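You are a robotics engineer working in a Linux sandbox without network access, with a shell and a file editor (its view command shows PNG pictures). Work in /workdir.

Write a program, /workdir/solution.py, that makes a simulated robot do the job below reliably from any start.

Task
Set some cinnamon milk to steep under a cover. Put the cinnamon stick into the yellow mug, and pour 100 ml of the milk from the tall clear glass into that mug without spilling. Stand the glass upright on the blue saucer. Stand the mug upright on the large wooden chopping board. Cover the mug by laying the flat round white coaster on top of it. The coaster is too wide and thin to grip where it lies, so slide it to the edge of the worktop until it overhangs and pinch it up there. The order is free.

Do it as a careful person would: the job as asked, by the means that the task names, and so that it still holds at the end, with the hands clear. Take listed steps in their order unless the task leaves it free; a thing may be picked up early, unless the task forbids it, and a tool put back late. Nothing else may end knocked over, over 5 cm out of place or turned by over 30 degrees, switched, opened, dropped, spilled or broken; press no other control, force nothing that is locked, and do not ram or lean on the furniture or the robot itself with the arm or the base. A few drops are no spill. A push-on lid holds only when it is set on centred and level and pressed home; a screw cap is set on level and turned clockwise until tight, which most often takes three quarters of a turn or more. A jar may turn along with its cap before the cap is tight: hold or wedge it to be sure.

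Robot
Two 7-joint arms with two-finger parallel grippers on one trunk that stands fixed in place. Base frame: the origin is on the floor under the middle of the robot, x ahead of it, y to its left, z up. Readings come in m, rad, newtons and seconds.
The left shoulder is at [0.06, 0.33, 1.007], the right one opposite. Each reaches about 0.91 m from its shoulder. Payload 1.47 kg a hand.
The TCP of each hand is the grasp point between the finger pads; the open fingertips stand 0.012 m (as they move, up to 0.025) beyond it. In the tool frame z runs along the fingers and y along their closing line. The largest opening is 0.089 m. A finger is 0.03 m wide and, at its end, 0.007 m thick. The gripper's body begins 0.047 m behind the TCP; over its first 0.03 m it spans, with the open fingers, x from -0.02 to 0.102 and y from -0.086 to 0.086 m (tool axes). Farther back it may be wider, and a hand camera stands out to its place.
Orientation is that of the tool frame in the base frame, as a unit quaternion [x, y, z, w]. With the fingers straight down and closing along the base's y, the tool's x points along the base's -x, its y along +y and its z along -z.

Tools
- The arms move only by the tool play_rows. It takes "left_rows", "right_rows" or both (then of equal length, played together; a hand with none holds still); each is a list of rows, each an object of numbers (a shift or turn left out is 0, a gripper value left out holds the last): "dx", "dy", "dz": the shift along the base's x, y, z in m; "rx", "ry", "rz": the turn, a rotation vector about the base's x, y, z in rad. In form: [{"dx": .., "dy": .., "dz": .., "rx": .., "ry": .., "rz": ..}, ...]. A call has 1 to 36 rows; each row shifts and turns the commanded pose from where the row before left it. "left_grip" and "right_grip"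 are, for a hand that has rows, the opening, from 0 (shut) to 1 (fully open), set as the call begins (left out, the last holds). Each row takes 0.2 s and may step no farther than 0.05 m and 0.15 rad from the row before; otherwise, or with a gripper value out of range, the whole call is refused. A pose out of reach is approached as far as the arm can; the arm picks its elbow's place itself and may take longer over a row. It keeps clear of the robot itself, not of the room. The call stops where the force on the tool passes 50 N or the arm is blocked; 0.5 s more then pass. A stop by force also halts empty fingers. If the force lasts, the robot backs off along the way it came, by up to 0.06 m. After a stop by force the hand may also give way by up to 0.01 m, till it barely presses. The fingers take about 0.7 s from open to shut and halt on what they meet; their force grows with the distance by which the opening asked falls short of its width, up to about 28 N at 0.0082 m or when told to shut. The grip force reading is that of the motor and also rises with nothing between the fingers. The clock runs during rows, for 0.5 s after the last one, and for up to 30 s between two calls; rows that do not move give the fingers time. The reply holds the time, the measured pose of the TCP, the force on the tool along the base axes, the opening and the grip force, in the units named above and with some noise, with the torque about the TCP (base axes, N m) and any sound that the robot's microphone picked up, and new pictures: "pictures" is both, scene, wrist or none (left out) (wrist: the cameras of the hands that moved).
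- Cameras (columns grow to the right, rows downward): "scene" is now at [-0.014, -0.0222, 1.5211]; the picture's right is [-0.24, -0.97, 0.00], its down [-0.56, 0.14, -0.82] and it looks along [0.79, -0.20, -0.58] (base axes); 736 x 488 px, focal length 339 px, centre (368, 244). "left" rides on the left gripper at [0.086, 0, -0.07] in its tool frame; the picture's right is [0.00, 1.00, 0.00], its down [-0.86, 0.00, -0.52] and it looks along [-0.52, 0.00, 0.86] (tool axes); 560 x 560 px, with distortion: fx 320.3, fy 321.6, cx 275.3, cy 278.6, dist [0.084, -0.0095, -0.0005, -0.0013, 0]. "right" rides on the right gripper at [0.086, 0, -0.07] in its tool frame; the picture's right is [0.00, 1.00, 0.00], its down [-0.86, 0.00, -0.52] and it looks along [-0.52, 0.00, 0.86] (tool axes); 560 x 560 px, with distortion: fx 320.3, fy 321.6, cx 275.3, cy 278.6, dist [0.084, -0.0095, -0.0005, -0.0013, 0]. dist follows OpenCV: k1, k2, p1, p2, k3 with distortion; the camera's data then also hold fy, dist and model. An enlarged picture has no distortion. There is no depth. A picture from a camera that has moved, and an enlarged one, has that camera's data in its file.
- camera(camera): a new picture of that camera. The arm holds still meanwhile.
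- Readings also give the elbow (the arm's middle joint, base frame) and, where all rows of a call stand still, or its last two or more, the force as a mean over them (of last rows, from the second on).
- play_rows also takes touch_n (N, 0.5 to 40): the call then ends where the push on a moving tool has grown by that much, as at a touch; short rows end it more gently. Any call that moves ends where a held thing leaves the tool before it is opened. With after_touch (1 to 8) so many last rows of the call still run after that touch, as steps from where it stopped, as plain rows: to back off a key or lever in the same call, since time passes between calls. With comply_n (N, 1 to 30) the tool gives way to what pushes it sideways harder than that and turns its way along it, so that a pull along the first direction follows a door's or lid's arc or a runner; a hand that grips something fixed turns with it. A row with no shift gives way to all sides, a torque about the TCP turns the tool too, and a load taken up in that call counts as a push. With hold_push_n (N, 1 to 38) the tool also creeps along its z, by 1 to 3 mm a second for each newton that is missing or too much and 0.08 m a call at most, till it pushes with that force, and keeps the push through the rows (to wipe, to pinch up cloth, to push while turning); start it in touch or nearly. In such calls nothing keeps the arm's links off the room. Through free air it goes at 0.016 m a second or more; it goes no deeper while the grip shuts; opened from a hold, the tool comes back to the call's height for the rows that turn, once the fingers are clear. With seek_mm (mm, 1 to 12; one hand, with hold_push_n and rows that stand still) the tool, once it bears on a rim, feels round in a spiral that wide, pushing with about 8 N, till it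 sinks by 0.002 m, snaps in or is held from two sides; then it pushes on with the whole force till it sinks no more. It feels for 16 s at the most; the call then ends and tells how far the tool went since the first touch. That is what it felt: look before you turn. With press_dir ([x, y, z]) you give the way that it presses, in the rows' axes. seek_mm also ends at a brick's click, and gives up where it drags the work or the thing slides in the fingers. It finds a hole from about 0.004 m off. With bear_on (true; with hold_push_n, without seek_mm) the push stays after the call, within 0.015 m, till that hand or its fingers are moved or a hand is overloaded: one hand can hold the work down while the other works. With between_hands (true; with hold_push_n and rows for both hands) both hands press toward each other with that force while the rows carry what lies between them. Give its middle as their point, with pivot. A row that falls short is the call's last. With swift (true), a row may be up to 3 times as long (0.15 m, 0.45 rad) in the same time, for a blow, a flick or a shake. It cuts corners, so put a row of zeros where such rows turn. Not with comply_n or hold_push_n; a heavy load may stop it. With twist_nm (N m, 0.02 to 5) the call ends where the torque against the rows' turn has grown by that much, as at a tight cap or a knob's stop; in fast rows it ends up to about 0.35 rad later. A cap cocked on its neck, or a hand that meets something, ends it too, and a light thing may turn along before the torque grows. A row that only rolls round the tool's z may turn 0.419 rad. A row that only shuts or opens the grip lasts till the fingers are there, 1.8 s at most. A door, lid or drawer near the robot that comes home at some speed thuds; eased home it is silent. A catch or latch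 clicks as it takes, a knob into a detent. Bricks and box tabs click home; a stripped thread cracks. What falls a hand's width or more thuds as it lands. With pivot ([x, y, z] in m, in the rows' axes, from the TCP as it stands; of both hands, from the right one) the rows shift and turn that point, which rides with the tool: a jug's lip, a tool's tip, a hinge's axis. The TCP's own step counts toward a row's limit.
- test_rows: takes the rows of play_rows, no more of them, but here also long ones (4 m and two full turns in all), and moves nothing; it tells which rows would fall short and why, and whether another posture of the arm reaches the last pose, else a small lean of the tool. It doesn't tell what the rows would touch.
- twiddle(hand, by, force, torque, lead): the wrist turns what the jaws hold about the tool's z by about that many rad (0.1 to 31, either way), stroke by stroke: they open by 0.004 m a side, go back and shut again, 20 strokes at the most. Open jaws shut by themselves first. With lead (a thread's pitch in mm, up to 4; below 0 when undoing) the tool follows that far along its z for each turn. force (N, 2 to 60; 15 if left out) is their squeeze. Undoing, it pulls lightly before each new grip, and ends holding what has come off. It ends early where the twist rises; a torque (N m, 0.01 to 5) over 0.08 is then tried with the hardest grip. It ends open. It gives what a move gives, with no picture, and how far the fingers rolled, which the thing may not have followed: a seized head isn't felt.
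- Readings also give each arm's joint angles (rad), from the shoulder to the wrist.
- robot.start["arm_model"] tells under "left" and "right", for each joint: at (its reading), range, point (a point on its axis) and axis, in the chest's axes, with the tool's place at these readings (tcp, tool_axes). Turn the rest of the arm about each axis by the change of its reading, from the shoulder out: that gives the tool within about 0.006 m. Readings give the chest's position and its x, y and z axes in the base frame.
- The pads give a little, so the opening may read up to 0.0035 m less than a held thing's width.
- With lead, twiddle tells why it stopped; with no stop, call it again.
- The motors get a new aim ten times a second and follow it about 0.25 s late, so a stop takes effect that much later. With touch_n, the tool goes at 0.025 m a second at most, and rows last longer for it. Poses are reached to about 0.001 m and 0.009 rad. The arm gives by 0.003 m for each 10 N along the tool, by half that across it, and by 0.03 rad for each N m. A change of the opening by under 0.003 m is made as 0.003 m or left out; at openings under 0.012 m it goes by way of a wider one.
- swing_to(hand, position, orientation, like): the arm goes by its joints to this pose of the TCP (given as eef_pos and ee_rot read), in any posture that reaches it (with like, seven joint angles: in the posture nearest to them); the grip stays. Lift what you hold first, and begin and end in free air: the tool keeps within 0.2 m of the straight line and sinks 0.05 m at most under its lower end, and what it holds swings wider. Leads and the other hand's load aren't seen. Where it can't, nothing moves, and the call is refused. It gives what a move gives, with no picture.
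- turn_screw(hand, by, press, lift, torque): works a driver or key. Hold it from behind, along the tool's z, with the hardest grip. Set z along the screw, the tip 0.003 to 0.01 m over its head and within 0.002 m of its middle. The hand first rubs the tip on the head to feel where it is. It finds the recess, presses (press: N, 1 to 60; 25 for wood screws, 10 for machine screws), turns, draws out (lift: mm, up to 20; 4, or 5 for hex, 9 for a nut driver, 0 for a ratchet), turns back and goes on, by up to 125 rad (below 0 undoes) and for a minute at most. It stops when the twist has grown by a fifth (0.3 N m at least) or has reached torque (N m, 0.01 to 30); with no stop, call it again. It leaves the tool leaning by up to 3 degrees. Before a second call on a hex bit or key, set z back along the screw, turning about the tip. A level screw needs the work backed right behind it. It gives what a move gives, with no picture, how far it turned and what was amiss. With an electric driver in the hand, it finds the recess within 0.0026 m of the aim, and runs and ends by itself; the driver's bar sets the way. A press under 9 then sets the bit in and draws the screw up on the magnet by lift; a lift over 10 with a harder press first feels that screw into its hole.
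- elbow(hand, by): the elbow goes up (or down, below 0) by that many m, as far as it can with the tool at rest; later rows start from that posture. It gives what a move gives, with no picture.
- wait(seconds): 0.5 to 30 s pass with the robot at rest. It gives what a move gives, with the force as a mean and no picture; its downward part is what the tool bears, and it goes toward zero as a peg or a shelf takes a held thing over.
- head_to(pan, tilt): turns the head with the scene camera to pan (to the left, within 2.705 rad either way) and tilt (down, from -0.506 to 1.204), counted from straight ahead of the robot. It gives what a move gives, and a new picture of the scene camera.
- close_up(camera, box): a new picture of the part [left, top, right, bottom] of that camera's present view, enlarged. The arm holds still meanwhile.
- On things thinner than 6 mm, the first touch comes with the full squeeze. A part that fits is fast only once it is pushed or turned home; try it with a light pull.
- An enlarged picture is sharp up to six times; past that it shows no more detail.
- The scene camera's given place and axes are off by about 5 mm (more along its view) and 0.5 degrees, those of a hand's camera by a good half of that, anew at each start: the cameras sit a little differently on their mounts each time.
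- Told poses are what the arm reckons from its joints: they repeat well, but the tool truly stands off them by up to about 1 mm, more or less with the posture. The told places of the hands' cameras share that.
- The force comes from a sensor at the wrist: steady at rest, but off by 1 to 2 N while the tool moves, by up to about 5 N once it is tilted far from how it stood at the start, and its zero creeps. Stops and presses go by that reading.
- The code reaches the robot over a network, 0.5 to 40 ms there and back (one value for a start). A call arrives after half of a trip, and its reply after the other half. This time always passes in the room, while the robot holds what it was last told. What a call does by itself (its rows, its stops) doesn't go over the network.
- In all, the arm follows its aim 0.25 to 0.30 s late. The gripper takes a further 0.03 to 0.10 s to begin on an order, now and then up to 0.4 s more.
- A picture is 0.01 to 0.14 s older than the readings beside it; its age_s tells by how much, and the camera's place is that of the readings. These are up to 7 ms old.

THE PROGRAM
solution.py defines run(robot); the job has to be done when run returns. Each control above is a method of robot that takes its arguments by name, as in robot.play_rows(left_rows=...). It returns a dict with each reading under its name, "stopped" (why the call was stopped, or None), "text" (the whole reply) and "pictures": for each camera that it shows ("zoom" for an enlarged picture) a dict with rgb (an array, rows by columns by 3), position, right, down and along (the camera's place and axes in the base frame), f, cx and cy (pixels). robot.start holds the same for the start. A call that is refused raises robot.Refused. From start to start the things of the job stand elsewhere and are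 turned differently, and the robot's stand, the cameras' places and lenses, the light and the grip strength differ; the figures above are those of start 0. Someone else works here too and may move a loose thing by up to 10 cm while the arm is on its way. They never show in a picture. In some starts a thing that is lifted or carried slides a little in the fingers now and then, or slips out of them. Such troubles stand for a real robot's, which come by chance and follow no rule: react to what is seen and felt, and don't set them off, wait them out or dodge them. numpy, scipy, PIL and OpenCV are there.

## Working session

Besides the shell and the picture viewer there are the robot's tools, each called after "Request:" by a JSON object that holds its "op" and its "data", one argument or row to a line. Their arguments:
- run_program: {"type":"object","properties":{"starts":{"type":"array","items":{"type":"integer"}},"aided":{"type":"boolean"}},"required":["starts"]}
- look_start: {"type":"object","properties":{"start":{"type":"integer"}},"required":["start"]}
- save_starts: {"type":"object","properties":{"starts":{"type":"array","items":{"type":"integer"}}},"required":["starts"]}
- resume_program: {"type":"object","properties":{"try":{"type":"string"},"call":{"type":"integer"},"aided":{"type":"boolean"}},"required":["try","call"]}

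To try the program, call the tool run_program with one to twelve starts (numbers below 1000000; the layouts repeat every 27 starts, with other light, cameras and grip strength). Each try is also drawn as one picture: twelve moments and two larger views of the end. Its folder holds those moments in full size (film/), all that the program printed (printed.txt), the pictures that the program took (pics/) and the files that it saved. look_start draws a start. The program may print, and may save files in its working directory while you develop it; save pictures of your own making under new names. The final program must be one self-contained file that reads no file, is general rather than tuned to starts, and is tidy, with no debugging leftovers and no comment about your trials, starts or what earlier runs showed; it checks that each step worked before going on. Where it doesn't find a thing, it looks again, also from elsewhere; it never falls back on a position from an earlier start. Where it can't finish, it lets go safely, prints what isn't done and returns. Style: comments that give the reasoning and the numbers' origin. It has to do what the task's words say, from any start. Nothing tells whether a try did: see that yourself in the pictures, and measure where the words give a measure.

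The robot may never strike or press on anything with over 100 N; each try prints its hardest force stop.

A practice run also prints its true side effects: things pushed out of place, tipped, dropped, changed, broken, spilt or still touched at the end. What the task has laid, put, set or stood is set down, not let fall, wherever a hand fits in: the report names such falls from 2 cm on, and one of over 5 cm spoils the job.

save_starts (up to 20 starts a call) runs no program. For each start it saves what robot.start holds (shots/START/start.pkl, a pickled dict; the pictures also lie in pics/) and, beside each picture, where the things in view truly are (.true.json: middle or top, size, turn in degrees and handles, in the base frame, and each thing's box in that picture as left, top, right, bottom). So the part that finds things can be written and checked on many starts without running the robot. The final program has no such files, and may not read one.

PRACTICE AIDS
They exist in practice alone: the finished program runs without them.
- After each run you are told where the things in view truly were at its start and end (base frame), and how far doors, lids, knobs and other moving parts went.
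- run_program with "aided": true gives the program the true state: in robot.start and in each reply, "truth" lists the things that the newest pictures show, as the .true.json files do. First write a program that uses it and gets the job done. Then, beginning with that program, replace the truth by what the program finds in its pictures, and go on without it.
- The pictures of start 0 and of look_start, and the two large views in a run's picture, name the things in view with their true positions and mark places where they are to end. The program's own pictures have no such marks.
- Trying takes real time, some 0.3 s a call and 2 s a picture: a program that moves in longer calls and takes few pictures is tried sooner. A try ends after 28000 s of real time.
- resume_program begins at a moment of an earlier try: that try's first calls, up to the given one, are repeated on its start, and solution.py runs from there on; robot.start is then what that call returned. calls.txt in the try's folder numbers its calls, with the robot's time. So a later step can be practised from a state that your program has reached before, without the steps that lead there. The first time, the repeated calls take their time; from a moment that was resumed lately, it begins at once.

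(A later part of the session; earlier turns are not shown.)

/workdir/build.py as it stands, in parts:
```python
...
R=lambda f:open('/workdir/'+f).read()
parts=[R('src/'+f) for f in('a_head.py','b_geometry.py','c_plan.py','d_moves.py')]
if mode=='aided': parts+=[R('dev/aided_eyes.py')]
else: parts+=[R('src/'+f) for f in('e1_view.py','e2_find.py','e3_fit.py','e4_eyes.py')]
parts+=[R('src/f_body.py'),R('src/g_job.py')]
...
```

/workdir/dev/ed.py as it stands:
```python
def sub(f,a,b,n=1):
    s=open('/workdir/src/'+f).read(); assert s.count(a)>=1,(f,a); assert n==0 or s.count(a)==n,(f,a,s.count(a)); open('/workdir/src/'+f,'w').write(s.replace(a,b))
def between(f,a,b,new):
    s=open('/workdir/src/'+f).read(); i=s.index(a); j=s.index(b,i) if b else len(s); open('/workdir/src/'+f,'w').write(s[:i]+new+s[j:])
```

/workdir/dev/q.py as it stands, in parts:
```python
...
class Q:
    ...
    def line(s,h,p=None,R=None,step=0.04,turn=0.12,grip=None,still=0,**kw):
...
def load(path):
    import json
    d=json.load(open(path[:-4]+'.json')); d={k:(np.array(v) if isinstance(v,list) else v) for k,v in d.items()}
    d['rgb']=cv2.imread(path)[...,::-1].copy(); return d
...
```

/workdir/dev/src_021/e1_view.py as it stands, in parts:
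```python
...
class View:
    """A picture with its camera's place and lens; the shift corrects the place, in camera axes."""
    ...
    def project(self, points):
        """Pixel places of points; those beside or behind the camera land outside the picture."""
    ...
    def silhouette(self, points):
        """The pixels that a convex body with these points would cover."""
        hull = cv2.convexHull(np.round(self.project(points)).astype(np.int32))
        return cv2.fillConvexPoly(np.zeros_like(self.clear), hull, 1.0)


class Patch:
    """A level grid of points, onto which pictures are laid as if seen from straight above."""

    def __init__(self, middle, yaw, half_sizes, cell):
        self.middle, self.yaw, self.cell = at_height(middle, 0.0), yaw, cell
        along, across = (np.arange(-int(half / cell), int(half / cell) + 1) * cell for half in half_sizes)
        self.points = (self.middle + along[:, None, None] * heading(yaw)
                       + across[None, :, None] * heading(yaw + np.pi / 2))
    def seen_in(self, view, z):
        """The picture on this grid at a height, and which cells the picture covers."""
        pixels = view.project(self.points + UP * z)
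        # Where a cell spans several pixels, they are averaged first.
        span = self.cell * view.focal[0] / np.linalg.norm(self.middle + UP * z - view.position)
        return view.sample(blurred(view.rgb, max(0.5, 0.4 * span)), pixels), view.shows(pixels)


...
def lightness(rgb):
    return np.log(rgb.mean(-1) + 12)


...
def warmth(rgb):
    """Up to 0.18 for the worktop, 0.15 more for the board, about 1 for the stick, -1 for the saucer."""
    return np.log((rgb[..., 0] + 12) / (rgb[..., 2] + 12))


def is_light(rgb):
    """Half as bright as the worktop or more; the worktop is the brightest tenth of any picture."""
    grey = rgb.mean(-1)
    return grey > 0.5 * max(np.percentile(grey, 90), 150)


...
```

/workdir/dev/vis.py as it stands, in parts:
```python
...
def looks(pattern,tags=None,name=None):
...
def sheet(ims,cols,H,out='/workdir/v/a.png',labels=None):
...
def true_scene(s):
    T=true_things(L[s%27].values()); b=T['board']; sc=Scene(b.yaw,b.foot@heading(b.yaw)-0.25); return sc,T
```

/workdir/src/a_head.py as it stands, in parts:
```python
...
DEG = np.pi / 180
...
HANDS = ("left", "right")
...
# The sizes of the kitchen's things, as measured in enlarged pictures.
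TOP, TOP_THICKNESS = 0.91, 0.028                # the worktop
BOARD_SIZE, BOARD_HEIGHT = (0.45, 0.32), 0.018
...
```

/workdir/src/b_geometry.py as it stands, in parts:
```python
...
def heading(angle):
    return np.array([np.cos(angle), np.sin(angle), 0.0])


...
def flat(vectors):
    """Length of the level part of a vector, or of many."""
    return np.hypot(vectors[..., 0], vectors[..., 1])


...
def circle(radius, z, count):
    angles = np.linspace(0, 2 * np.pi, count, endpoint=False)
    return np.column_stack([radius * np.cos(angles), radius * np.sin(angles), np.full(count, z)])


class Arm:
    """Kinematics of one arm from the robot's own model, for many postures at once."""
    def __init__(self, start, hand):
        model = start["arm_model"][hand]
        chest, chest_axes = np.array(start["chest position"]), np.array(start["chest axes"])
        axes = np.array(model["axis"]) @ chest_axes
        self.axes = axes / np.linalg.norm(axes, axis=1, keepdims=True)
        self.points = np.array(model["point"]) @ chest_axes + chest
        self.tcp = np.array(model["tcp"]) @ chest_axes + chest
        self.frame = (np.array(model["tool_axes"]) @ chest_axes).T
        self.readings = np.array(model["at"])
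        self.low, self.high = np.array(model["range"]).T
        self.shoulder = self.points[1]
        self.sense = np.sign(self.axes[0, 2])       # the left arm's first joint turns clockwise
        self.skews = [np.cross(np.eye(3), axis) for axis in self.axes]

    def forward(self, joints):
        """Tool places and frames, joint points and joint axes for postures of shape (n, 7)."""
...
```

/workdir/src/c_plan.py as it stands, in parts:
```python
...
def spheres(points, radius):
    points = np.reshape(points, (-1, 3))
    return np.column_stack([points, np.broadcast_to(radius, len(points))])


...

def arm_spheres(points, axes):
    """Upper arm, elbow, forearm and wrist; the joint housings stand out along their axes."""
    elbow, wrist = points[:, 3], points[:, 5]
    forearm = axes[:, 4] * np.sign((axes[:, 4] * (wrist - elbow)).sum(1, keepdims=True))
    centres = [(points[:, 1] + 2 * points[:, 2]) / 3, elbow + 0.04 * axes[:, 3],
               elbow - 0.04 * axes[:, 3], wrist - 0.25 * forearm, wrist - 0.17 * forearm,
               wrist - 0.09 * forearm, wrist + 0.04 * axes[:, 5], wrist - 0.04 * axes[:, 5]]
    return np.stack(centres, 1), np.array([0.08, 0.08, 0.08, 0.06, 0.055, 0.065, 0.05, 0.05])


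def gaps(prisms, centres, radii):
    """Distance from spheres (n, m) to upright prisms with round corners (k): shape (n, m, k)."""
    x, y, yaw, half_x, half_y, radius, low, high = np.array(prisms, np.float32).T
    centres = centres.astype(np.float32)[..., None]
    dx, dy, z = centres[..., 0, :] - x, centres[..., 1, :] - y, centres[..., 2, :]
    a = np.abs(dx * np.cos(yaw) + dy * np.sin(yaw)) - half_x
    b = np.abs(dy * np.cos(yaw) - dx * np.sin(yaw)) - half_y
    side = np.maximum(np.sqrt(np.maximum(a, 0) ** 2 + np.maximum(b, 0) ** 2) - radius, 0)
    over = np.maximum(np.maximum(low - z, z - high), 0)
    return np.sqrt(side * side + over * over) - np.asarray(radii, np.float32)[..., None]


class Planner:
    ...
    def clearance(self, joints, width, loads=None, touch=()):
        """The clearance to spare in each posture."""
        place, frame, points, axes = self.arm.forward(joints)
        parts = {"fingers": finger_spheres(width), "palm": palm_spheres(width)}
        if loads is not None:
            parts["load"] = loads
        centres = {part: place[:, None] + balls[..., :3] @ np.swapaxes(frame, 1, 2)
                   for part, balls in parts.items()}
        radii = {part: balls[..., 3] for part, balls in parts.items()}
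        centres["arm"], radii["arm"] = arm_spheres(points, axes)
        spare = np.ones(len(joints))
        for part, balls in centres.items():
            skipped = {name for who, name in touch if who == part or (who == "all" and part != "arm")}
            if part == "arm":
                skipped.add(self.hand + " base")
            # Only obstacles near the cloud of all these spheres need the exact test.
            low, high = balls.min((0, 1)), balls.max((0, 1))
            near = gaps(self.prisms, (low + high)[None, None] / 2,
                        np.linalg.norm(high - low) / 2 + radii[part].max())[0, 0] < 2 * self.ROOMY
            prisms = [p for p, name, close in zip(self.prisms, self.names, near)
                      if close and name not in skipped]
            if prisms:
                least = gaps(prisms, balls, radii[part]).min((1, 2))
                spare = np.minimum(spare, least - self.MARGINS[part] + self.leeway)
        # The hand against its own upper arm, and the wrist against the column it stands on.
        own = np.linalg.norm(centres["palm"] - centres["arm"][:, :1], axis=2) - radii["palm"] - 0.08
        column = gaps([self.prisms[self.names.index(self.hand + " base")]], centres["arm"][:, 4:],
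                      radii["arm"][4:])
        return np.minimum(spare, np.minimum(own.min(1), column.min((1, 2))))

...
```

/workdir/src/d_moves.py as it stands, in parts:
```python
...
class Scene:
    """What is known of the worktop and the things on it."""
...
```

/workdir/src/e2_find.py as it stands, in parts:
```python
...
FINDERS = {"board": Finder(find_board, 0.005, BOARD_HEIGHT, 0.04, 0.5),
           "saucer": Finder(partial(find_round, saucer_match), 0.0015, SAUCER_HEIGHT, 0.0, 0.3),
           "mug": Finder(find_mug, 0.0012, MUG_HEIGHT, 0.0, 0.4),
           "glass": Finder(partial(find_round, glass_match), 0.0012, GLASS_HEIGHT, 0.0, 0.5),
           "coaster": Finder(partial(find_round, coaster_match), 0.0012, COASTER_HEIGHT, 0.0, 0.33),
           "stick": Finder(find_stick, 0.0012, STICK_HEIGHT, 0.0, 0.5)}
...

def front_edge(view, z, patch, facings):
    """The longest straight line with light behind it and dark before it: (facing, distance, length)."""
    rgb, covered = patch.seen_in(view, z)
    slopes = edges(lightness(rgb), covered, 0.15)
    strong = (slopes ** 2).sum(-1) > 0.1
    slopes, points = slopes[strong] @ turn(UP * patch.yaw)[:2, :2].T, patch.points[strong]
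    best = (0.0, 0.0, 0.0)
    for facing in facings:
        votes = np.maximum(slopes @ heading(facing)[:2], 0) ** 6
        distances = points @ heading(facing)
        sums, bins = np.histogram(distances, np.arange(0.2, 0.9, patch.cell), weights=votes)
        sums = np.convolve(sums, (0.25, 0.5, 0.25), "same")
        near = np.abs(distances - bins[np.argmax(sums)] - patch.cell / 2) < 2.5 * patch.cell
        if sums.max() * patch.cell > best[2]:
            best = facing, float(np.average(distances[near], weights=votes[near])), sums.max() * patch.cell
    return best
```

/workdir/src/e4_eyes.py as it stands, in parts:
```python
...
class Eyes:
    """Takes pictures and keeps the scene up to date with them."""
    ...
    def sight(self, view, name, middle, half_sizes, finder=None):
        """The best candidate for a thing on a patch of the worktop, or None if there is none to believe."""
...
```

View /workdir/v/a.png

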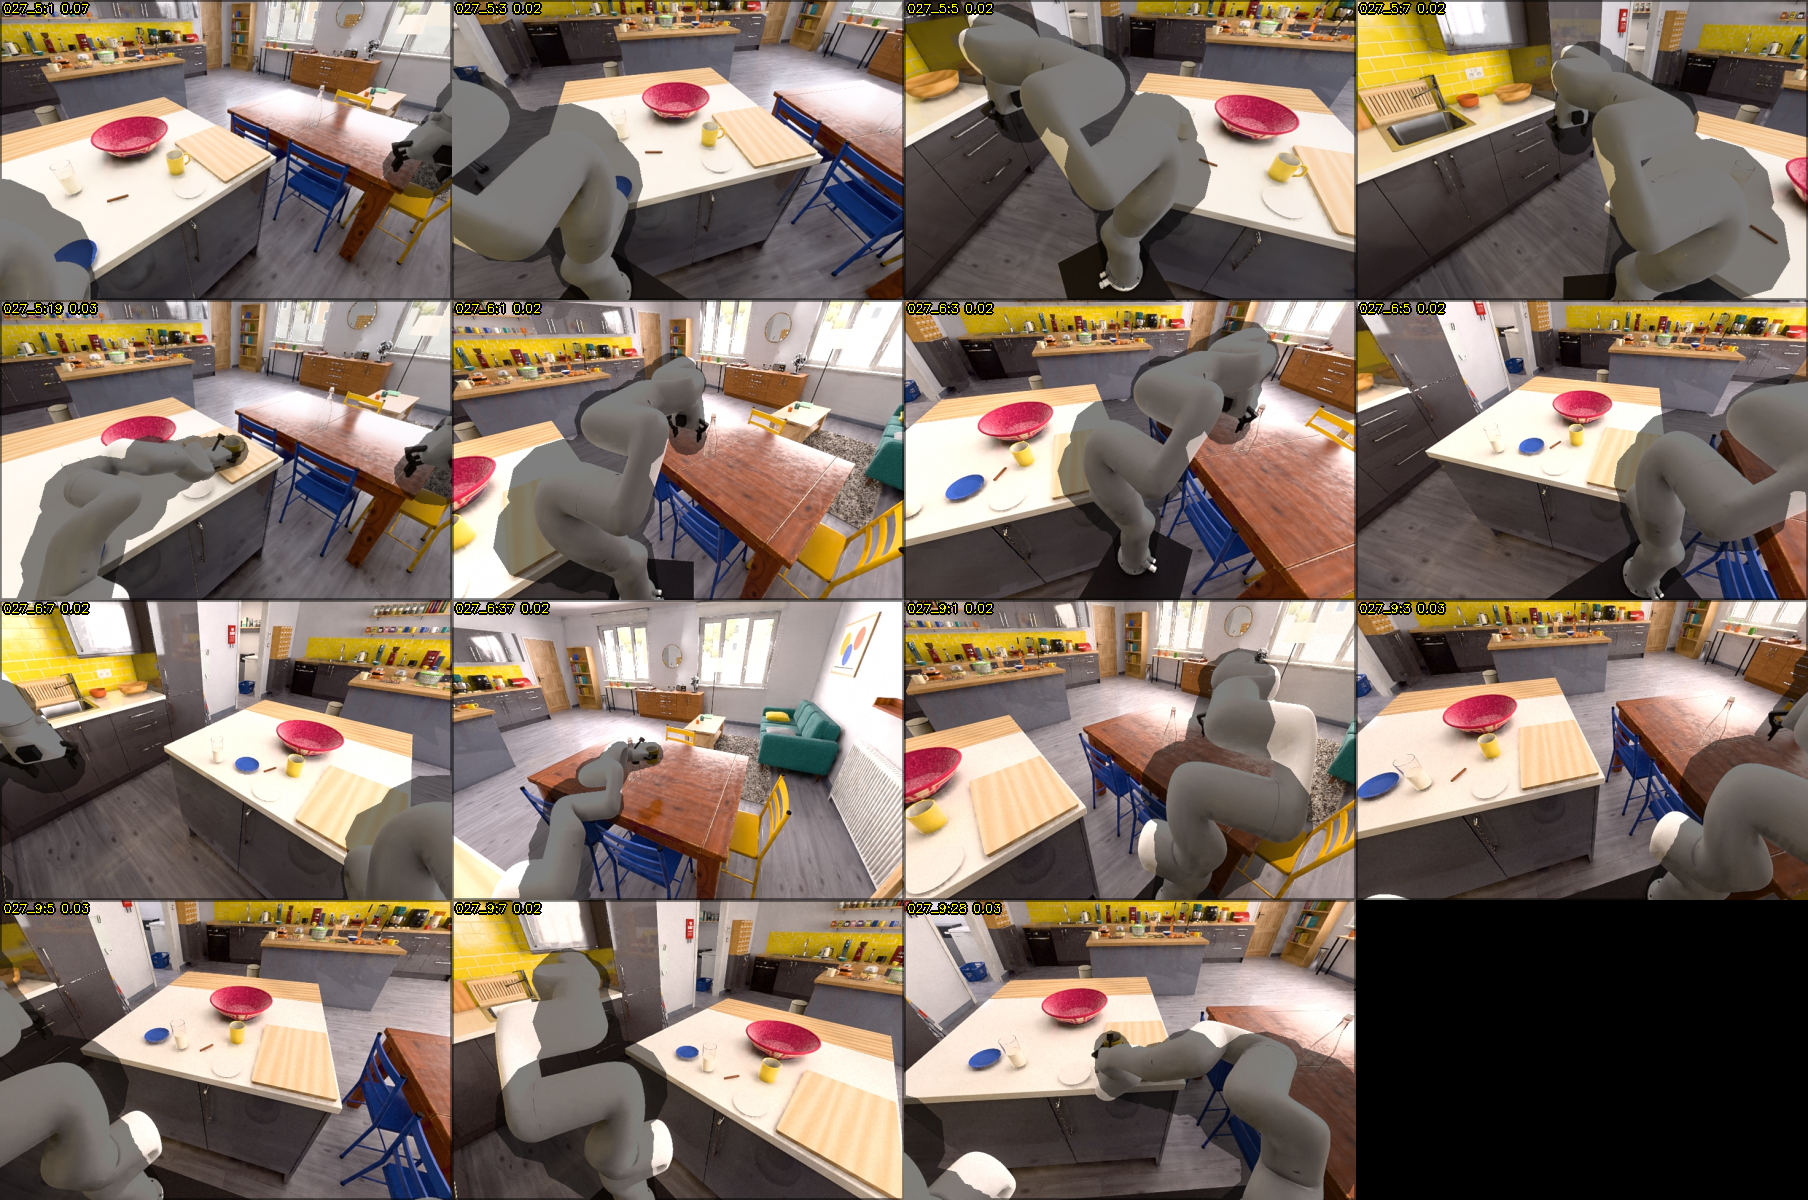

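```bash
cd /workdir/dev; export OMP_NUM_THREADS=1; python - <<'E'
from ed import *
sub('e1_view.py','''        return cv2.fillConvexPoly(np.zeros_like(self.clear), hull, 1.0)
''','''        return cv2.fillConvexPoly(np.zeros_like(self.clear), hull, 1.0)

    def hide(self, balls):
        """Leave out of account whatever is seen behind these spheres."""
        for ball in balls:
            way = ball[:3] - self.position
            if way @ self.axes[2] > ball[3]:
                across = np.linalg.svd(way[None])[2][[1, 2, 0]]
                self.clear *= 1 - self.silhouette(ball[:3] + circle(ball[3], 0.0, 12) @ across)
''')
sub('e2_find.py','''def front_edge(''','''def worktop_ends(views, patch):
    """Where the light top gives way to the darker room on either side, as places along the edge."""
    # Columns that are hidden count a little for the worktop, so that it ends where that is seen.
    votes = 0.1
    for view in views:
        rgb, covered = patch.seen_in(view, TOP)
        votes += (np.where(is_light(rgb) & (np.abs(warmth(rgb) - 0.2) < 0.3), 1, -1) * covered).sum(0)
    sums = np.cumsum(votes)
    last = np.argmax(sums - np.minimum.accumulate(sums))
    return patch.points[0, [np.argmin(sums[:last + 1]), last]] @ heading(patch.yaw + np.pi / 2)


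def front_edge(''')
E
cat > t36.py <<'E'
exec(open('vis.py').read())
import itertools
for run in sorted(glob.glob('../runs/02[1567]_start*')):
    run=run.split('/')[-1]; s=int(run.split('start')[1])
    st=pickle.load(open('/workdir/shots/%s/start.pkl'%s,'rb')); arms={h:Arm(st,h) for h in HANDS}
    R=[r for r in looks(run) if r['cam']=='scene' and r['tag']=='survey']; sc,T=true_scene(s); b=T['board'].foot@sc.leftward
    for k in range(0,len(R)-3,4):
        sc=Scene(*R[k]['edge']); V=[]
        for r in R[k:k+4]:
            v=View(r['pic'])
            for h in HANDS:
                place,_,points,axes=arms[h].forward(r['joints'][h][None]); c,rad=arm_spheres(points,axes)
                chain=np.vstack([points[0,:6],place])
                v.hide(np.vstack([spheres(c[0,3:],rad[3:]+0.01),spheres(np.linspace(chain[:-1],chain[1:],5),0.07)]))
            V.append(v)
        ends=worktop_ends(V,Patch(sc.inward*(sc.edge+0.25),sc.facing,(0.22,1.2),0.01))
        e=Eyes.__new__(Eyes); e.scene=sc; e.doubts={}; out=''
        for v in V:
            g=e.sight(v,'board',sc.inward*(sc.edge+0.25)+sc.leftward*ends.mean(),(0.3,(ends[1]-ends[0])/2),FINDERS['board']._replace(least=-1))
            out+=' %.2f(%.0f,%.0f°)'%(g.score,1000*flat(g.thing.foot-T['board'].foot),((g.thing.yaw-T['board'].yaw)/DEG+90)%180-90)
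        print(run,k,np.round(ends,2),np.round(ends-b,2),out)
E
python t36.py
```

```text
021_start0 0 [-0.79  0.44] [-0.21  1.02]  0.82(26,-1°) 0.78(26,-1°) 0.81(25,1°) 0.02(372,61°)
021_start0 4 [-0.79  0.44] [-0.21  1.02]  0.84(26,-1°) 0.82(26,-1°) 0.83(22,0°) 0.03(376,62°)
021_start0 8 [-0.79  0.44] [-0.21  1.02]  0.84(26,-1°) 0.82(26,-1°) 0.83(22,0°) 0.03(375,62°)
021_start0 12 [-0.79  0.44] [-0.21  1.02]  0.83(26,1°) 0.81(25,-1°) 0.86(22,0°) 0.03(376,63°)
021_start0 16 [-0.79  0.44] [-0.21  1.02]  0.84(25,0°) 0.81(25,-1°) 0.87(22,0°) 0.03(375,62°)
021_start0 20 [-0.79  0.44] [-0.21  1.02]  0.84(25,-1°) 0.81(25,-1°) 0.86(22,0°) 0.02(373,64°)
021_start0 24 [-0.79  0.44] [-0.21  1.02]  0.83(26,0°) 0.81(25,-1°) 0.86(22,0°) 0.03(375,62°)
021_start0 28 [-0.79  0.44] [-0.21  1.02]  0.85(25,-1°) 0.82(25,0°) 0.86(22,1°) 0.02(375,62°)
021_start0 32 [-0.79  0.44] [-0.21  1.02]  0.70(25,-1°) 0.68(25,-1°) 0.69(25,-1°) 0.02(371,59°)
021_start4 0 [-0.4   0.93] [-0.32  1.02]  0.81(0,1°) 0.77(5,1°) 0.75(10,0°) 0.76(15,0°)
021_start4 4 [-0.41  0.92] [-0.32  1.  ]  0.84(0,1°) 0.82(5,0°) 0.78(10,0°) 0.79(15,0°)
021_start4 8 [-0.41  0.92] [-0.32  1.  ]  0.69(1,1°) 0.66(6,0°) 0.63(11,0°) 0.62(16,0°)
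025_start0 0 [-0.79  0.44] [-0.21  1.02]  0.84(26,-1°) 0.78(26,-1°) 0.81(25,1°) 0.03(372,64°)
025_start0 4 [-0.79  0.44] [-0.21  1.02]  0.84(26,-1°) 0.77(26,-1°) 0.80(25,1°) 0.02(373,64°)
025_start0 8 [-0.79  0.44] [-0.21  1.02]  0.70(25,-1°) 0.68(25,-1°) 0.69(25,-1°) 0.02(372,62°)
025_start1 0 [-0.26  0.94] [-0.18  1.03]  0.89(19,0°) 0.84(17,0°) 0.78(12,0°) 0.79(8,0°)
025_start1 4 [-0.26  0.94] [-0.18  1.03]  0.77(21,0°) 0.76(15,0°) 0.72(10,0°) 0.71(9,0°)
025_start2 0 [-0.31  0.87] [-0.18  1.  ]  0.94(6,1°) 0.86(10,1°) 0.83(10,1°) 0.85(10,1°)
025_start2 4 [-0.31  0.88] [-0.18  1.01]  0.94(7,0°) 0.91(10,1°) 0.89(11,1°) 0.89(10,1°)
025_start4 0 [-0.4   0.92] [-0.32  1.  ]  0.82(0,1°) 0.77(5,1°) 0.75(10,0°) 0.76(15,0°)
025_start4 4 [-0.4   0.92] [-0.32  1.  ]  0.85(0,1°) 0.81(5,1°) 0.79(10,0°) 0.79(15,0°)
025_start4 8 [-0.41  0.92] [-0.32  1.  ]  0.85(1,1°) 0.83(6,0°) 0.79(11,0°) 0.79(16,0°)
025_start4 12 [-0.41  0.93] [-0.32  1.02]  0.69(1,1°) 0.66(6,1°) 0.63(11,0°) 0.62(16,0°)
026_start11 0 [-1.2   0.92] [-1.12  1.  ]  0.40(5,-1°) 0.37(6,-1°) 0.52(6,-1°) 0.76(6,-1°)
026_start16 0 [-1.2   0.96] [-1.16  0.99]  0.44(19,1°) 0.39(18,0°) 0.51(14,0°) 0.77(6,0°)
026_start20 0 [-1.2   0.92] [-1.12  1.  ]  0.38(766,1°) 0.36(740,5°) 0.61(7,0°) 0.82(8,1°)
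026_start25 0 [-1.2   0.92] [-1.12  1.  ]  0.45(11,-1°) 0.41(11,-1°) 0.75(14,-1°) 0.76(10,1°)
026_start7 0 [-1.2   0.93] [-1.12  1.02]  0.38(2,0°) 0.35(5,1°) 0.51(8,0°) 0.78(7,0°)
026_start7 4 [-1.2   0.93] [-1.12  1.02]  0.38(2,0°) 0.35(5,1°) 0.52(8,0°) 0.77(7,0°)
027_start10 0 [-1.2   0.53] [-0.62  1.11]  0.55(5,-1°) 0.57(10,-1°) 0.55(20,2°) 0.67(1054,39°)
027_start10 4 [-1.2   0.54] [-0.62  1.12]  0.57(6,-1°) 0.57(10,-1°) 0.57(20,1°) 0.68(1063,39°)
027_start10 8 [-1.2   0.57] [-0.62  1.15]  0.54(10,-1°) 0.51(10,-1°) 0.56(15,-1°) 0.75(1085,39°)
027_start10 12 [-1.2   0.59] [-0.62  1.17]  0.41(10,-1°) 0.39(11,-1°) 0.53(15,-1°) 0.77(1099,49°)
027_start2 0 [-0.31  0.88] [-0.18  1.01]  0.94(6,1°) 0.86(10,1°) 0.83(10,1°) 0.84(10,1°)
027_start2 4 [-0.31  0.87] [-0.18  1.  ]  0.95(6,1°) 0.89(10,1°) 0.87(10,1°) 0.89(10,1°)
027_start2 8 [-0.31  0.88] [-0.18  1.01]  0.78(7,0°) 0.76(9,1°) 0.74(11,1°) 0.67(10,1°)
027_start3 0 [-1.2   0.97] [-1.16  1.  ]  0.40(6,-1°) 0.36(796,11°) 0.59(18,0°) 0.75(18,0°)
027_start3 4 [-1.2   0.97] [-1.16  1.  ]  0.42(851,7°) 0.39(801,11°) 0.47(18,-1°) 0.62(19,0°)
027_start5 0 [-1.2   0.63] [-0.62  1.21]  0.52(6,-1°) 0.52(5,-2°) 0.55(20,2°) 0.92(1063,72°)
027_start5 4 [-1.2   0.65] [-0.62  1.23]  0.49(10,-1°) 0.50(5,-1°) 0.57(16,1°) 0.93(1055,79°)
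027_start6 0 [-1.2   0.92] [-1.12  1.  ]  0.74(898,-64°) 0.45(883,-72°) 0.49(11,1°) 0.58(10,1°)
027_start6 4 [-1.2   0.92] [-1.12  1.  ]  0.74(888,-65°) 0.45(884,-68°) 0.49(11,1°) 0.58(10,-1°)
027_start6 8 [-1.2   0.92] [-1.12  1.  ]  0.73(910,-65°) 0.46(889,-69°) 0.51(7,1°) 0.59(5,-1°)
027_start6 12 [-1.2   0.92] [-1.12  1.  ]  0.72(914,-65°) 0.44(883,-72°) 0.53(7,1°) 0.61(5,-1°)
027_start7 0 [-1.2   0.93] [-1.12  1.02]  0.38(2,0°) 0.35(5,1°) 0.51(8,0°) 0.77(7,0°)
027_start7 4 [-1.2   0.93] [-1.12  1.02]  0.41(766,-1°) 0.37(712,-2°) 0.40(7,1°) 0.65(7,1°)
027_start8 0 [-0.4   0.95] [-0.32  1.04]  0.75(22,0°) 0.79(23,0°) 0.74(18,0°) 0.76(12,0°)
027_start8 4 [-0.4   0.95] [-0.32  1.04]  0.75(23,0°) 0.79(23,0°) 0.74(18,-1°) 0.76(12,0°)
027_start8 8 [-0.4   0.95] [-0.32  1.04]  0.68(22,0°) 0.82(23,0°) 0.76(18,-1°) 0.78(12,0°)
027_start8 12 [-0.4   0.95] [-0.32  1.04]  0.58(26,-1°) 0.65(21,-1°) 0.62(17,-1°) 0.61(10,0°)
027_start9 0 [-1.2   0.92] [-1.12  1.  ]  0.37(811,1°) 0.34(760,2°) 0.59(8,-1°) 0.74(8,-1°)
027_start9 4 [-1.2   0.92] [-1.12  1.  ]  0.39(816,3°) 0.37(760,2°) 0.59(8,-1°) 0.75(8,-1°)
```

```bash
cd /workdir/dev; export OMP_NUM_THREADS=1; python - <<'E'
from ed import *
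between('e2_find.py','def worktop_ends(','def front_edge(','''def worktop_ends(views, patch):
    """Between which places along the front edge the white top shows over the dark cupboards."""
    # Hidden stretches count a little for the worktop, so that it ends only where that is seen.
    votes = 0.1
    for view in views:
        rgb, covered = patch.seen_in(view, TOP - TOP_THICKNESS)
        before, _, behind = (part.mean(0) for part in np.array_split(lightness(rgb), 3))
        votes += np.where(behind - before > 0.6, 1, -1) * covered.all(0)
    sums = np.cumsum(votes)
    last = np.argmax(sums - np.minimum.accumulate(sums))
    return patch.points[0, [np.argmin(sums[:last + 1]), last]] @ heading(patch.yaw + np.pi / 2)


''')
E
sed -i 's/Patch(sc.inward\*(sc.edge+0.25),sc.facing,(0.22,1.2),0.01)/Patch(sc.inward*sc.edge,sc.facing,(0.045,1.2),0.01)/' t36.py; python t36.py | awk '$2<5'
```

```text
021_start0 0 [-0.7   0.45] [-0.12  1.03]  0.85(25,3°) 0.80(28,4°) 0.82(28,3°) 0.02(372,61°)
021_start0 4 [-0.7   0.45] [-0.12  1.03]  0.88(25,-1°) 0.86(26,1°) 0.83(22,0°) 0.03(376,62°)
021_start4 0 [-0.23  1.2 ] [-0.15  1.28]  0.90(5,1°) 0.80(7,1°) 0.77(14,1°) 0.77(18,1°)
021_start4 4 [-0.23  1.2 ] [-0.15  1.28]  0.90(5,1°) 0.84(7,1°) 0.79(11,1°) 0.80(16,1°)
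025_start0 0 [-0.7   0.45] [-0.12  1.03]  0.87(26,1°) 0.80(28,4°) 0.81(28,3°) 0.02(372,64°)
025_start0 4 [-0.7   0.45] [-0.12  1.03]  0.87(26,1°) 0.79(28,4°) 0.80(28,3°) 0.02(373,64°)
025_start1 0 [-0.22  0.97] [-0.14  1.06]  0.89(18,0°) 0.84(17,0°) 0.78(10,0°) 0.79(8,0°)
025_start1 4 [-0.22  1.2 ] [-0.14  1.28]  0.76(20,0°) 0.75(15,0°) 0.71(10,0°) 0.70(9,0°)
025_start2 0 [-0.27  0.91] [-0.14  1.04]  0.95(10,0°) 0.87(10,1°) 0.83(10,1°) 0.85(10,1°)
025_start2 4 [-0.32  0.92] [-0.19  1.06]  0.94(7,0°) 0.91(10,1°) 0.88(11,1°) 0.89(10,1°)
025_start4 0 [-0.23  1.2 ] [-0.15  1.28]  0.90(5,1°) 0.80(7,1°) 0.77(11,1°) 0.77(18,1°)
025_start4 4 [-0.23  1.2 ] [-0.15  1.28]  0.91(5,1°) 0.83(7,1°) 0.81(11,1°) 0.81(17,1°)
026_start11 0 [-0.24  1.2 ] [-0.16  1.28]  0.89(6,-1°) 0.80(4,0°) 0.77(9,0°) 0.77(9,0°)
026_start16 0 [-0.19  1.2 ] [-0.16  1.23]  0.91(19,0°) 0.81(18,1°) 0.78(13,1°) 0.78(4,1°)
026_start20 0 [-0.23  1.2 ] [-0.15  1.28]  0.90(2,1°) 0.81(7,1°) 0.80(8,0°) 0.83(8,1°)
026_start25 0 [-0.24  1.2 ] [-0.16  1.28]  0.97(7,-1°) 0.84(5,1°) 0.78(11,-1°) 0.76(10,1°)
026_start7 0 [-0.23  1.2 ] [-0.15  1.28]  0.90(5,1°) 0.80(5,1°) 0.80(12,1°) 0.79(12,1°)
026_start7 4 [-0.23  1.2 ] [-0.15  1.28]  0.90(5,1°) 0.80(5,1°) 0.80(12,1°) 0.79(12,1°)
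027_start10 0 [-0.69  0.28] [-0.11  0.86]  0.73(10,-1°) 0.76(10,1°) 0.65(20,2°) 0.08(374,67°)
027_start10 4 [-0.69  0.28] [-0.11  0.86]  0.75(15,1°) 0.77(15,2°) 0.68(20,1°) 0.07(373,66°)
027_start2 0 [-0.27  0.92] [-0.14  1.06]  0.95(10,1°) 0.86(10,1°) 0.83(10,1°) 0.84(10,1°)
027_start2 4 [-0.27  0.91] [-0.14  1.04]  0.96(10,1°) 0.89(10,1°) 0.87(10,1°) 0.89(10,1°)
027_start3 0 [-0.18  1.2 ] [-0.15  1.23]  0.94(6,0°) 0.80(13,0°) 0.74(18,0°) 0.75(18,1°)
027_start3 4 [-0.18  1.2 ] [-0.15  1.23]  0.76(10,0°) 0.66(14,-1°) 0.62(18,-1°) 0.62(19,0°)
027_start5 0 [-0.67  0.28] [-0.09  0.86]  0.76(25,3°) 0.77(25,3°) 0.74(20,2°) 0.05(352,54°)
027_start5 4 [-0.69  0.28] [-0.11  0.86]  0.79(20,0°) 0.79(20,1°) 0.77(16,1°) 0.06(378,66°)
027_start6 0 [-0.29  0.96] [-0.21  1.04]  0.23(452,-33°) 0.39(351,44°) 0.51(11,1°) 0.58(10,1°)
027_start6 4 [-0.29  0.96] [-0.21  1.04]  0.28(381,53°) 0.41(350,47°) 0.51(11,1°) 0.58(10,-1°)
027_start7 0 [-0.23  1.2 ] [-0.15  1.28]  0.90(5,1°) 0.80(5,1°) 0.80(12,1°) 0.79(12,1°)
027_start7 4 [-0.23  1.2 ] [-0.15  1.28]  0.74(5,1°) 0.68(7,1°) 0.68(11,1°) 0.66(11,1°)
027_start8 0 [-0.23  1.2 ] [-0.15  1.28]  0.98(22,0°) 0.84(17,0°) 0.76(17,0°) 0.76(12,0°)
027_start8 4 [-0.23  1.2 ] [-0.15  1.28]  0.98(22,0°) 0.84(17,0°) 0.76(17,0°) 0.76(12,0°)
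027_start9 0 [-0.24  1.2 ] [-0.16  1.28]  0.89(6,0°) 0.79(6,0°) 0.76(6,0°) 0.75(6,1°)
027_start9 4 [-0.24  1.2 ] [-0.16  1.28]  0.90(6,0°) 0.82(6,0°) 0.77(6,1°) 0.76(6,1°)
```

```bash
cd /workdir/dev; export OMP_NUM_THREADS=1; python - <<'E'
from ed import *
between('e2_find.py','def worktop_ends(','def front_edge(','''def worktop_middle(views, patch):
    """The place along the edge round which the most of the white top shows over the dark cupboards."""
    votes = 0
    for view in views:
        rgb, covered = patch.seen_in(view, TOP - TOP_THICKNESS)
        before, _, behind = (part.mean(0) for part in np.array_split(lightness(rgb), 3))
        votes += np.where(behind - before > 0.6, 1, -1) * covered.all(0)
    sums = np.convolve(votes, np.ones(int(TOP_WIDTH / patch.cell)), "same")
    return float(patch.points[0, sums == sums.max()].mean(0) @ heading(patch.yaw + np.pi / 2))


''')
sub('a_head.py','TOP, TOP_THICKNESS = 0.91, 0.028                # the worktop','TOP, TOP_THICKNESS, TOP_WIDTH = 0.91, 0.028, 1.18       # the worktop')
E
sed -i 's/ends=worktop_ends(\(.*\))$/ends=worktop_middle(\1)+np.array([-0.59,0.59])/' t36.py; python t36.py | awk '$2<5'
```

```text
021_start0 0 [-0.72  0.46] [-0.14  1.04]  0.86(25,3°) 0.81(25,3°) 0.82(28,2°) 0.02(372,61°)
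021_start0 4 [-0.72  0.46] [-0.14  1.04]  0.89(25,-1°) 0.86(26,1°) 0.83(25,1°) 0.03(376,62°)
021_start4 0 [-0.22  0.96] [-0.14  1.04]  0.89(5,1°) 0.79(7,1°) 0.77(14,1°) 0.77(18,1°)
021_start4 4 [-0.22  0.96] [-0.14  1.04]  0.90(5,1°) 0.84(7,1°) 0.79(11,1°) 0.80(16,1°)
025_start0 0 [-0.72  0.46] [-0.14  1.04]  0.88(26,1°) 0.80(25,3°) 0.81(28,2°) 0.02(372,64°)
025_start0 4 [-0.72  0.46] [-0.14  1.04]  0.88(26,1°) 0.80(25,3°) 0.80(28,2°) 0.02(373,64°)
025_start1 0 [-0.21  0.97] [-0.13  1.05]  0.89(18,0°) 0.84(17,0°) 0.78(14,0°) 0.78(12,0°)
025_start1 4 [-0.21  0.97] [-0.13  1.05]  0.76(20,0°) 0.75(15,0°) 0.71(10,0°) 0.70(9,0°)
025_start2 0 [-0.27  0.91] [-0.14  1.04]  0.95(10,0°) 0.87(10,1°) 0.83(10,1°) 0.85(10,1°)
025_start2 4 [-0.27  0.9 ] [-0.14  1.04]  0.95(10,1°) 0.92(10,1°) 0.89(11,1°) 0.89(10,1°)
025_start4 0 [-0.22  0.96] [-0.14  1.04]  0.90(5,1°) 0.79(7,1°) 0.77(11,1°) 0.77(18,1°)
025_start4 4 [-0.22  0.96] [-0.14  1.04]  0.90(5,1°) 0.83(7,1°) 0.80(11,1°) 0.80(18,1°)
026_start11 0 [-0.24  0.94] [-0.15  1.03]  0.88(6,-1°) 0.80(4,-1°) 0.76(9,0°) 0.77(9,0°)
026_start16 0 [-0.19  0.99] [-0.15  1.02]  0.91(19,1°) 0.81(19,1°) 0.77(14,1°) 0.77(4,1°)
026_start20 0 [-0.23  0.95] [-0.15  1.03]  0.90(2,1°) 0.81(7,1°) 0.80(8,0°) 0.82(9,1°)
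026_start25 0 [-0.24  0.94] [-0.15  1.02]  0.97(7,-1°) 0.84(5,1°) 0.78(10,-1°) 0.76(10,1°)
026_start7 0 [-0.22  0.96] [-0.14  1.04]  0.90(5,1°) 0.80(6,1°) 0.80(12,1°) 0.79(12,1°)
026_start7 4 [-0.22  0.96] [-0.14  1.04]  0.89(6,1°) 0.79(6,1°) 0.80(12,1°) 0.79(12,1°)
027_start10 0 [-0.69  0.49] [-0.11  1.07]  0.73(10,-1°) 0.74(10,1°) 0.57(20,3°) 0.59(962,39°)
027_start10 4 [-0.69  0.49] [-0.11  1.07]  0.75(15,1°) 0.75(15,2°) 0.60(20,1°) 0.58(962,39°)
027_start2 0 [-0.27  0.91] [-0.14  1.04]  0.95(10,1°) 0.86(10,1°) 0.83(10,1°) 0.84(10,1°)
027_start2 4 [-0.27  0.91] [-0.14  1.04]  0.96(10,1°) 0.89(10,1°) 0.87(10,1°) 0.89(10,1°)
027_start3 0 [-0.18  1.  ] [-0.14  1.03]  0.94(6,0°) 0.80(13,0°) 0.74(18,0°) 0.75(18,1°)
027_start3 4 [-0.18  1.  ] [-0.14  1.03]  0.75(10,1°) 0.65(14,-1°) 0.61(18,-1°) 0.61(19,0°)
027_start5 0 [-0.79  0.39] [-0.21  0.97]  0.76(6,-1°) 0.77(5,-2°) 0.71(20,2°) 0.37(821,-79°)
027_start5 4 [-0.78  0.4 ] [-0.19  0.99]  0.78(8,-1°) 0.78(8,-1°) 0.74(18,1°) 0.38(849,51°)
027_start6 0 [-0.21  0.97] [-0.13  1.05]  0.24(452,-33°) 0.39(351,44°) 0.51(11,1°) 0.58(10,1°)
027_start6 4 [-0.21  0.97] [-0.13  1.05]  0.28(381,53°) 0.41(350,47°) 0.51(11,1°) 0.58(11,1°)
027_start7 0 [-0.22  0.96] [-0.14  1.04]  0.90(5,1°) 0.80(6,1°) 0.80(12,1°) 0.79(12,1°)
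027_start7 4 [-0.23  0.95] [-0.15  1.03]  0.73(5,1°) 0.68(7,1°) 0.67(11,1°) 0.66(11,1°)
027_start8 0 [-0.22  0.96] [-0.14  1.04]  0.98(22,0°) 0.84(17,0°) 0.76(17,0°) 0.76(12,0°)
027_start8 4 [-0.22  0.96] [-0.14  1.04]  0.98(22,0°) 0.84(17,0°) 0.76(17,0°) 0.76(12,0°)
027_start9 0 [-0.24  0.94] [-0.15  1.03]  0.89(6,0°) 0.78(6,0°) 0.75(6,1°) 0.75(6,1°)
027_start9 4 [-0.24  0.94] [-0.15  1.03]  0.90(6,0°) 0.81(6,0°) 0.77(6,1°) 0.76(6,1°)
```

```bash
cd /workdir/dev; export OMP_NUM_THREADS=1; cat > t37.py <<'E'
exec(open('vis.py').read())
want=sys.argv[1:]; ims=[]
for w in want:
    run=w.split(':')[0].replace('_','_start'); st=pickle.load(open('/workdir/shots/%s/start.pkl'%run.split('start')[1],'rb')); arms={h:Arm(st,h) for h in HANDS}
    r=[r for r in looks(run) if r['id']==w][0]; v=View(r['pic']); im=np.ascontiguousarray(r['pic']['rgb'])
    for h in HANDS:
        place,_,points,axes=arms[h].forward(r['joints'][h][None]); c,rad=arm_spheres(points,axes)
        for b in spheres(c[0],rad):
            way=b[:3]-v.position
            if way@v.axes[2]>b[3]:
                px=v.project(b[:3]+circle(b[3],0,24)@np.linalg.svd(way[None])[2][[1,2,0]]); cv2.polylines(im,[px.astype(np.int32)],True,(255,0,0),1)
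        for j,p in enumerate(points[0]):
            if (p-v.position)@v.axes[2]>0.05:
                a=v.project(np.array([p,p+0.05*axes[0,j]])).astype(int); cv2.line(im,tuple(a[0]),tuple(a[1]),(0,160,0),2); cv2.putText(im,str(j+1),tuple(a[0]),0,0.5,(0,0,255),2)
    ims.append(im)
print(st['arm_model']['left'])
sheet(ims,2,488,labels=want)
E
python t37.py 027_9:7 027_9:1 027_5:5 027_9:28 027_5:19 027_6:5
```

```text
{'at': [0.87685, 0.00646, 0.06789, 1.31406, -0.00157, 1.82177, -2.1958], 'range': [[-3.05433, 3.05433], [-2.02458, 2.05949], [-3.05433, 3.05433], [-0.05236, 3.15905], [-3.05433, 3.05433], [-1.65806, 3.10669], [-3.05433, 3.05433]], 'point': [[0.06, 0.33, 0.0], [0.06, 0.33, 0.0], [0.0612, 0.3285, 0.293], [0.092, 0.286, 0.2927], [0.2752, 0.0327, 0.4526], [0.2752, 0.0327, 0.4526], [0.3198, -0.0288, 0.3556]], 'axis': [[0.0, 0.0, -1.0], [0.7688, 0.6395, 0.0], [-0.0041, 0.005, -1.0], [0.8104, 0.5858, -0.0004], [-0.5677, 0.7851, -0.2478], [0.8102, 0.5861, 0.001], [-0.0005, -0.0011, 1.0]], 'slides': [False, False, False, False, False, False, False], 'tcp': [0.3198, -0.0286, 0.2058], 'tool_axes': [[-1.0, -0.0012, -0.0005], [-0.0012, 1.0, 0.0011], [0.0005, 0.0011, -1.0]]}
```

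View /workdir/v/a.png

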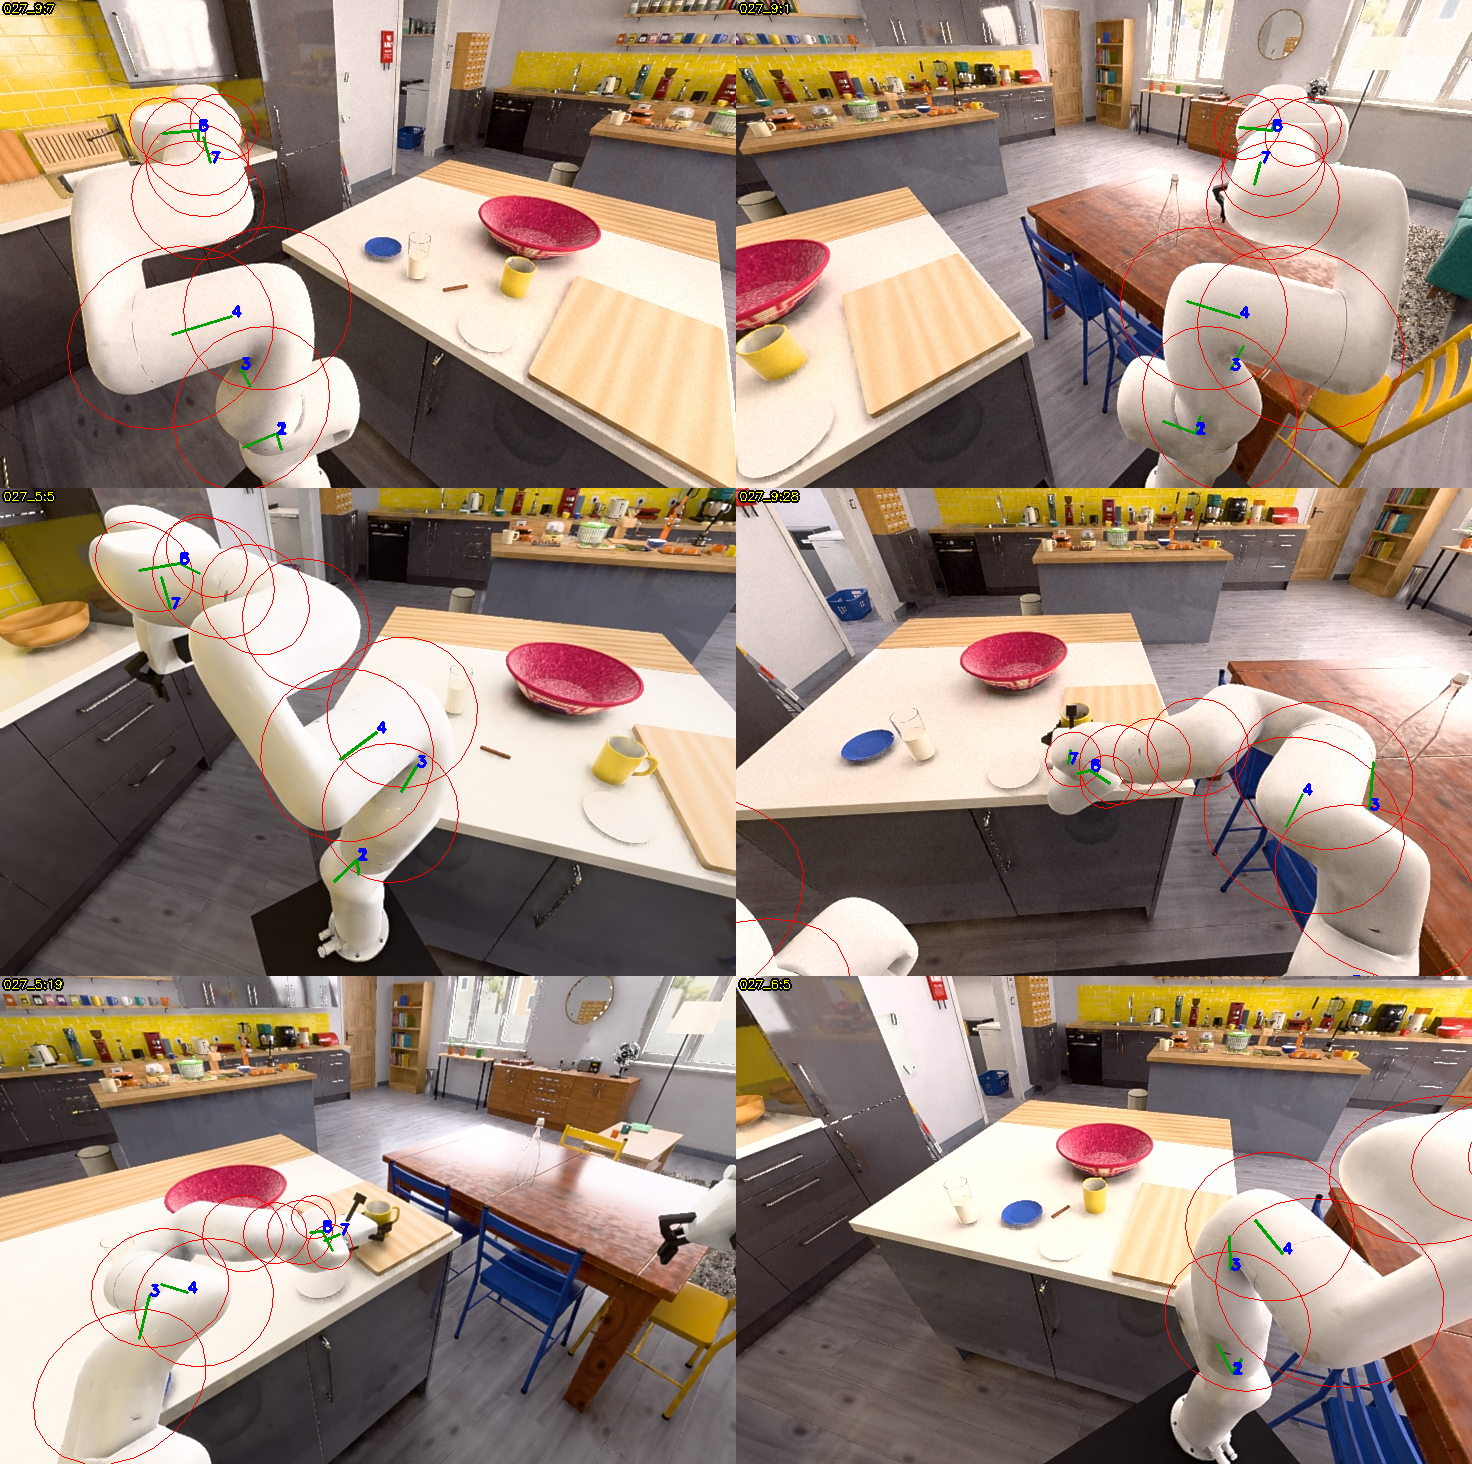

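```bash
cd /workdir/dev; export OMP_NUM_THREADS=1; python - <<'E'
from ed import *
between('c_plan.py','def arm_spheres(','def gaps(','''def arm_spheres(arm, points, axes):
    """Upper arm, elbow, the plate that joins its outer end to the forearm, forearm and wrist."""
    elbow, wrist, side = points[:, 3], points[:, 5], -arm.sense * axes[:, 3]
    forearm = axes[:, 4] * np.sign((axes[:, 4] * (wrist - elbow)).sum(1, keepdims=True))
    stub = wrist - 0.25 * forearm
    balls = (((points[:, 1] + 2 * points[:, 2]) / 3, 0.08), (elbow - 0.015 * side, 0.07),
             (elbow + 0.06 * side, 0.065), ((elbow + stub) / 2 + 0.08 * side, 0.055),
             (stub + 0.065 * side, 0.055), (stub, 0.06), (wrist - 0.17 * forearm, 0.055),
             (wrist - 0.09 * forearm, 0.065), (wrist + 0.04 * axes[:, 5], 0.05),
             (wrist - 0.04 * axes[:, 5], 0.05))
    return np.stack([centre for centre, _ in balls], 1), np.array([radius for _, radius in balls])


''')
sub('c_plan.py','arm_spheres(points, axes)\n','arm_spheres(self.arm, points, axes)\n')
sub('c_plan.py','''centres["arm"][:, 4:],
                      radii["arm"][4:])''','''centres["arm"][:, 6:],
                      radii["arm"][6:])''')
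E
sed -i 's/arm_spheres(points,axes)/arm_spheres(arms[h],points,axes)/' t37.py t36.py;  python t37.py 027_9:7 027_9:1 027_5:7 027_9:28 027_5:19 027_6:3
```

```text
{'at': [0.87685, 0.00646, 0.06789, 1.31406, -0.00157, 1.82177, -2.1958], 'range': [[-3.05433, 3.05433], [-2.02458, 2.05949], [-3.05433, 3.05433], [-0.05236, 3.15905], [-3.05433, 3.05433], [-1.65806, 3.10669], [-3.05433, 3.05433]], 'point': [[0.06, 0.33, 0.0], [0.06, 0.33, 0.0], [0.0612, 0.3285, 0.293], [0.092, 0.286, 0.2927], [0.2752, 0.0327, 0.4526], [0.2752, 0.0327, 0.4526], [0.3198, -0.0288, 0.3556]], 'axis': [[0.0, 0.0, -1.0], [0.7688, 0.6395, 0.0], [-0.0041, 0.005, -1.0], [0.8104, 0.5858, -0.0004], [-0.5677, 0.7851, -0.2478], [0.8102, 0.5861, 0.001], [-0.0005, -0.0011, 1.0]], 'slides': [False, False, False, False, False, False, False], 'tcp': [0.3198, -0.0286, 0.2058], 'tool_axes': [[-1.0, -0.0012, -0.0005], [-0.0012, 1.0, 0.0011], [0.0005, 0.0011, -1.0]]}
```

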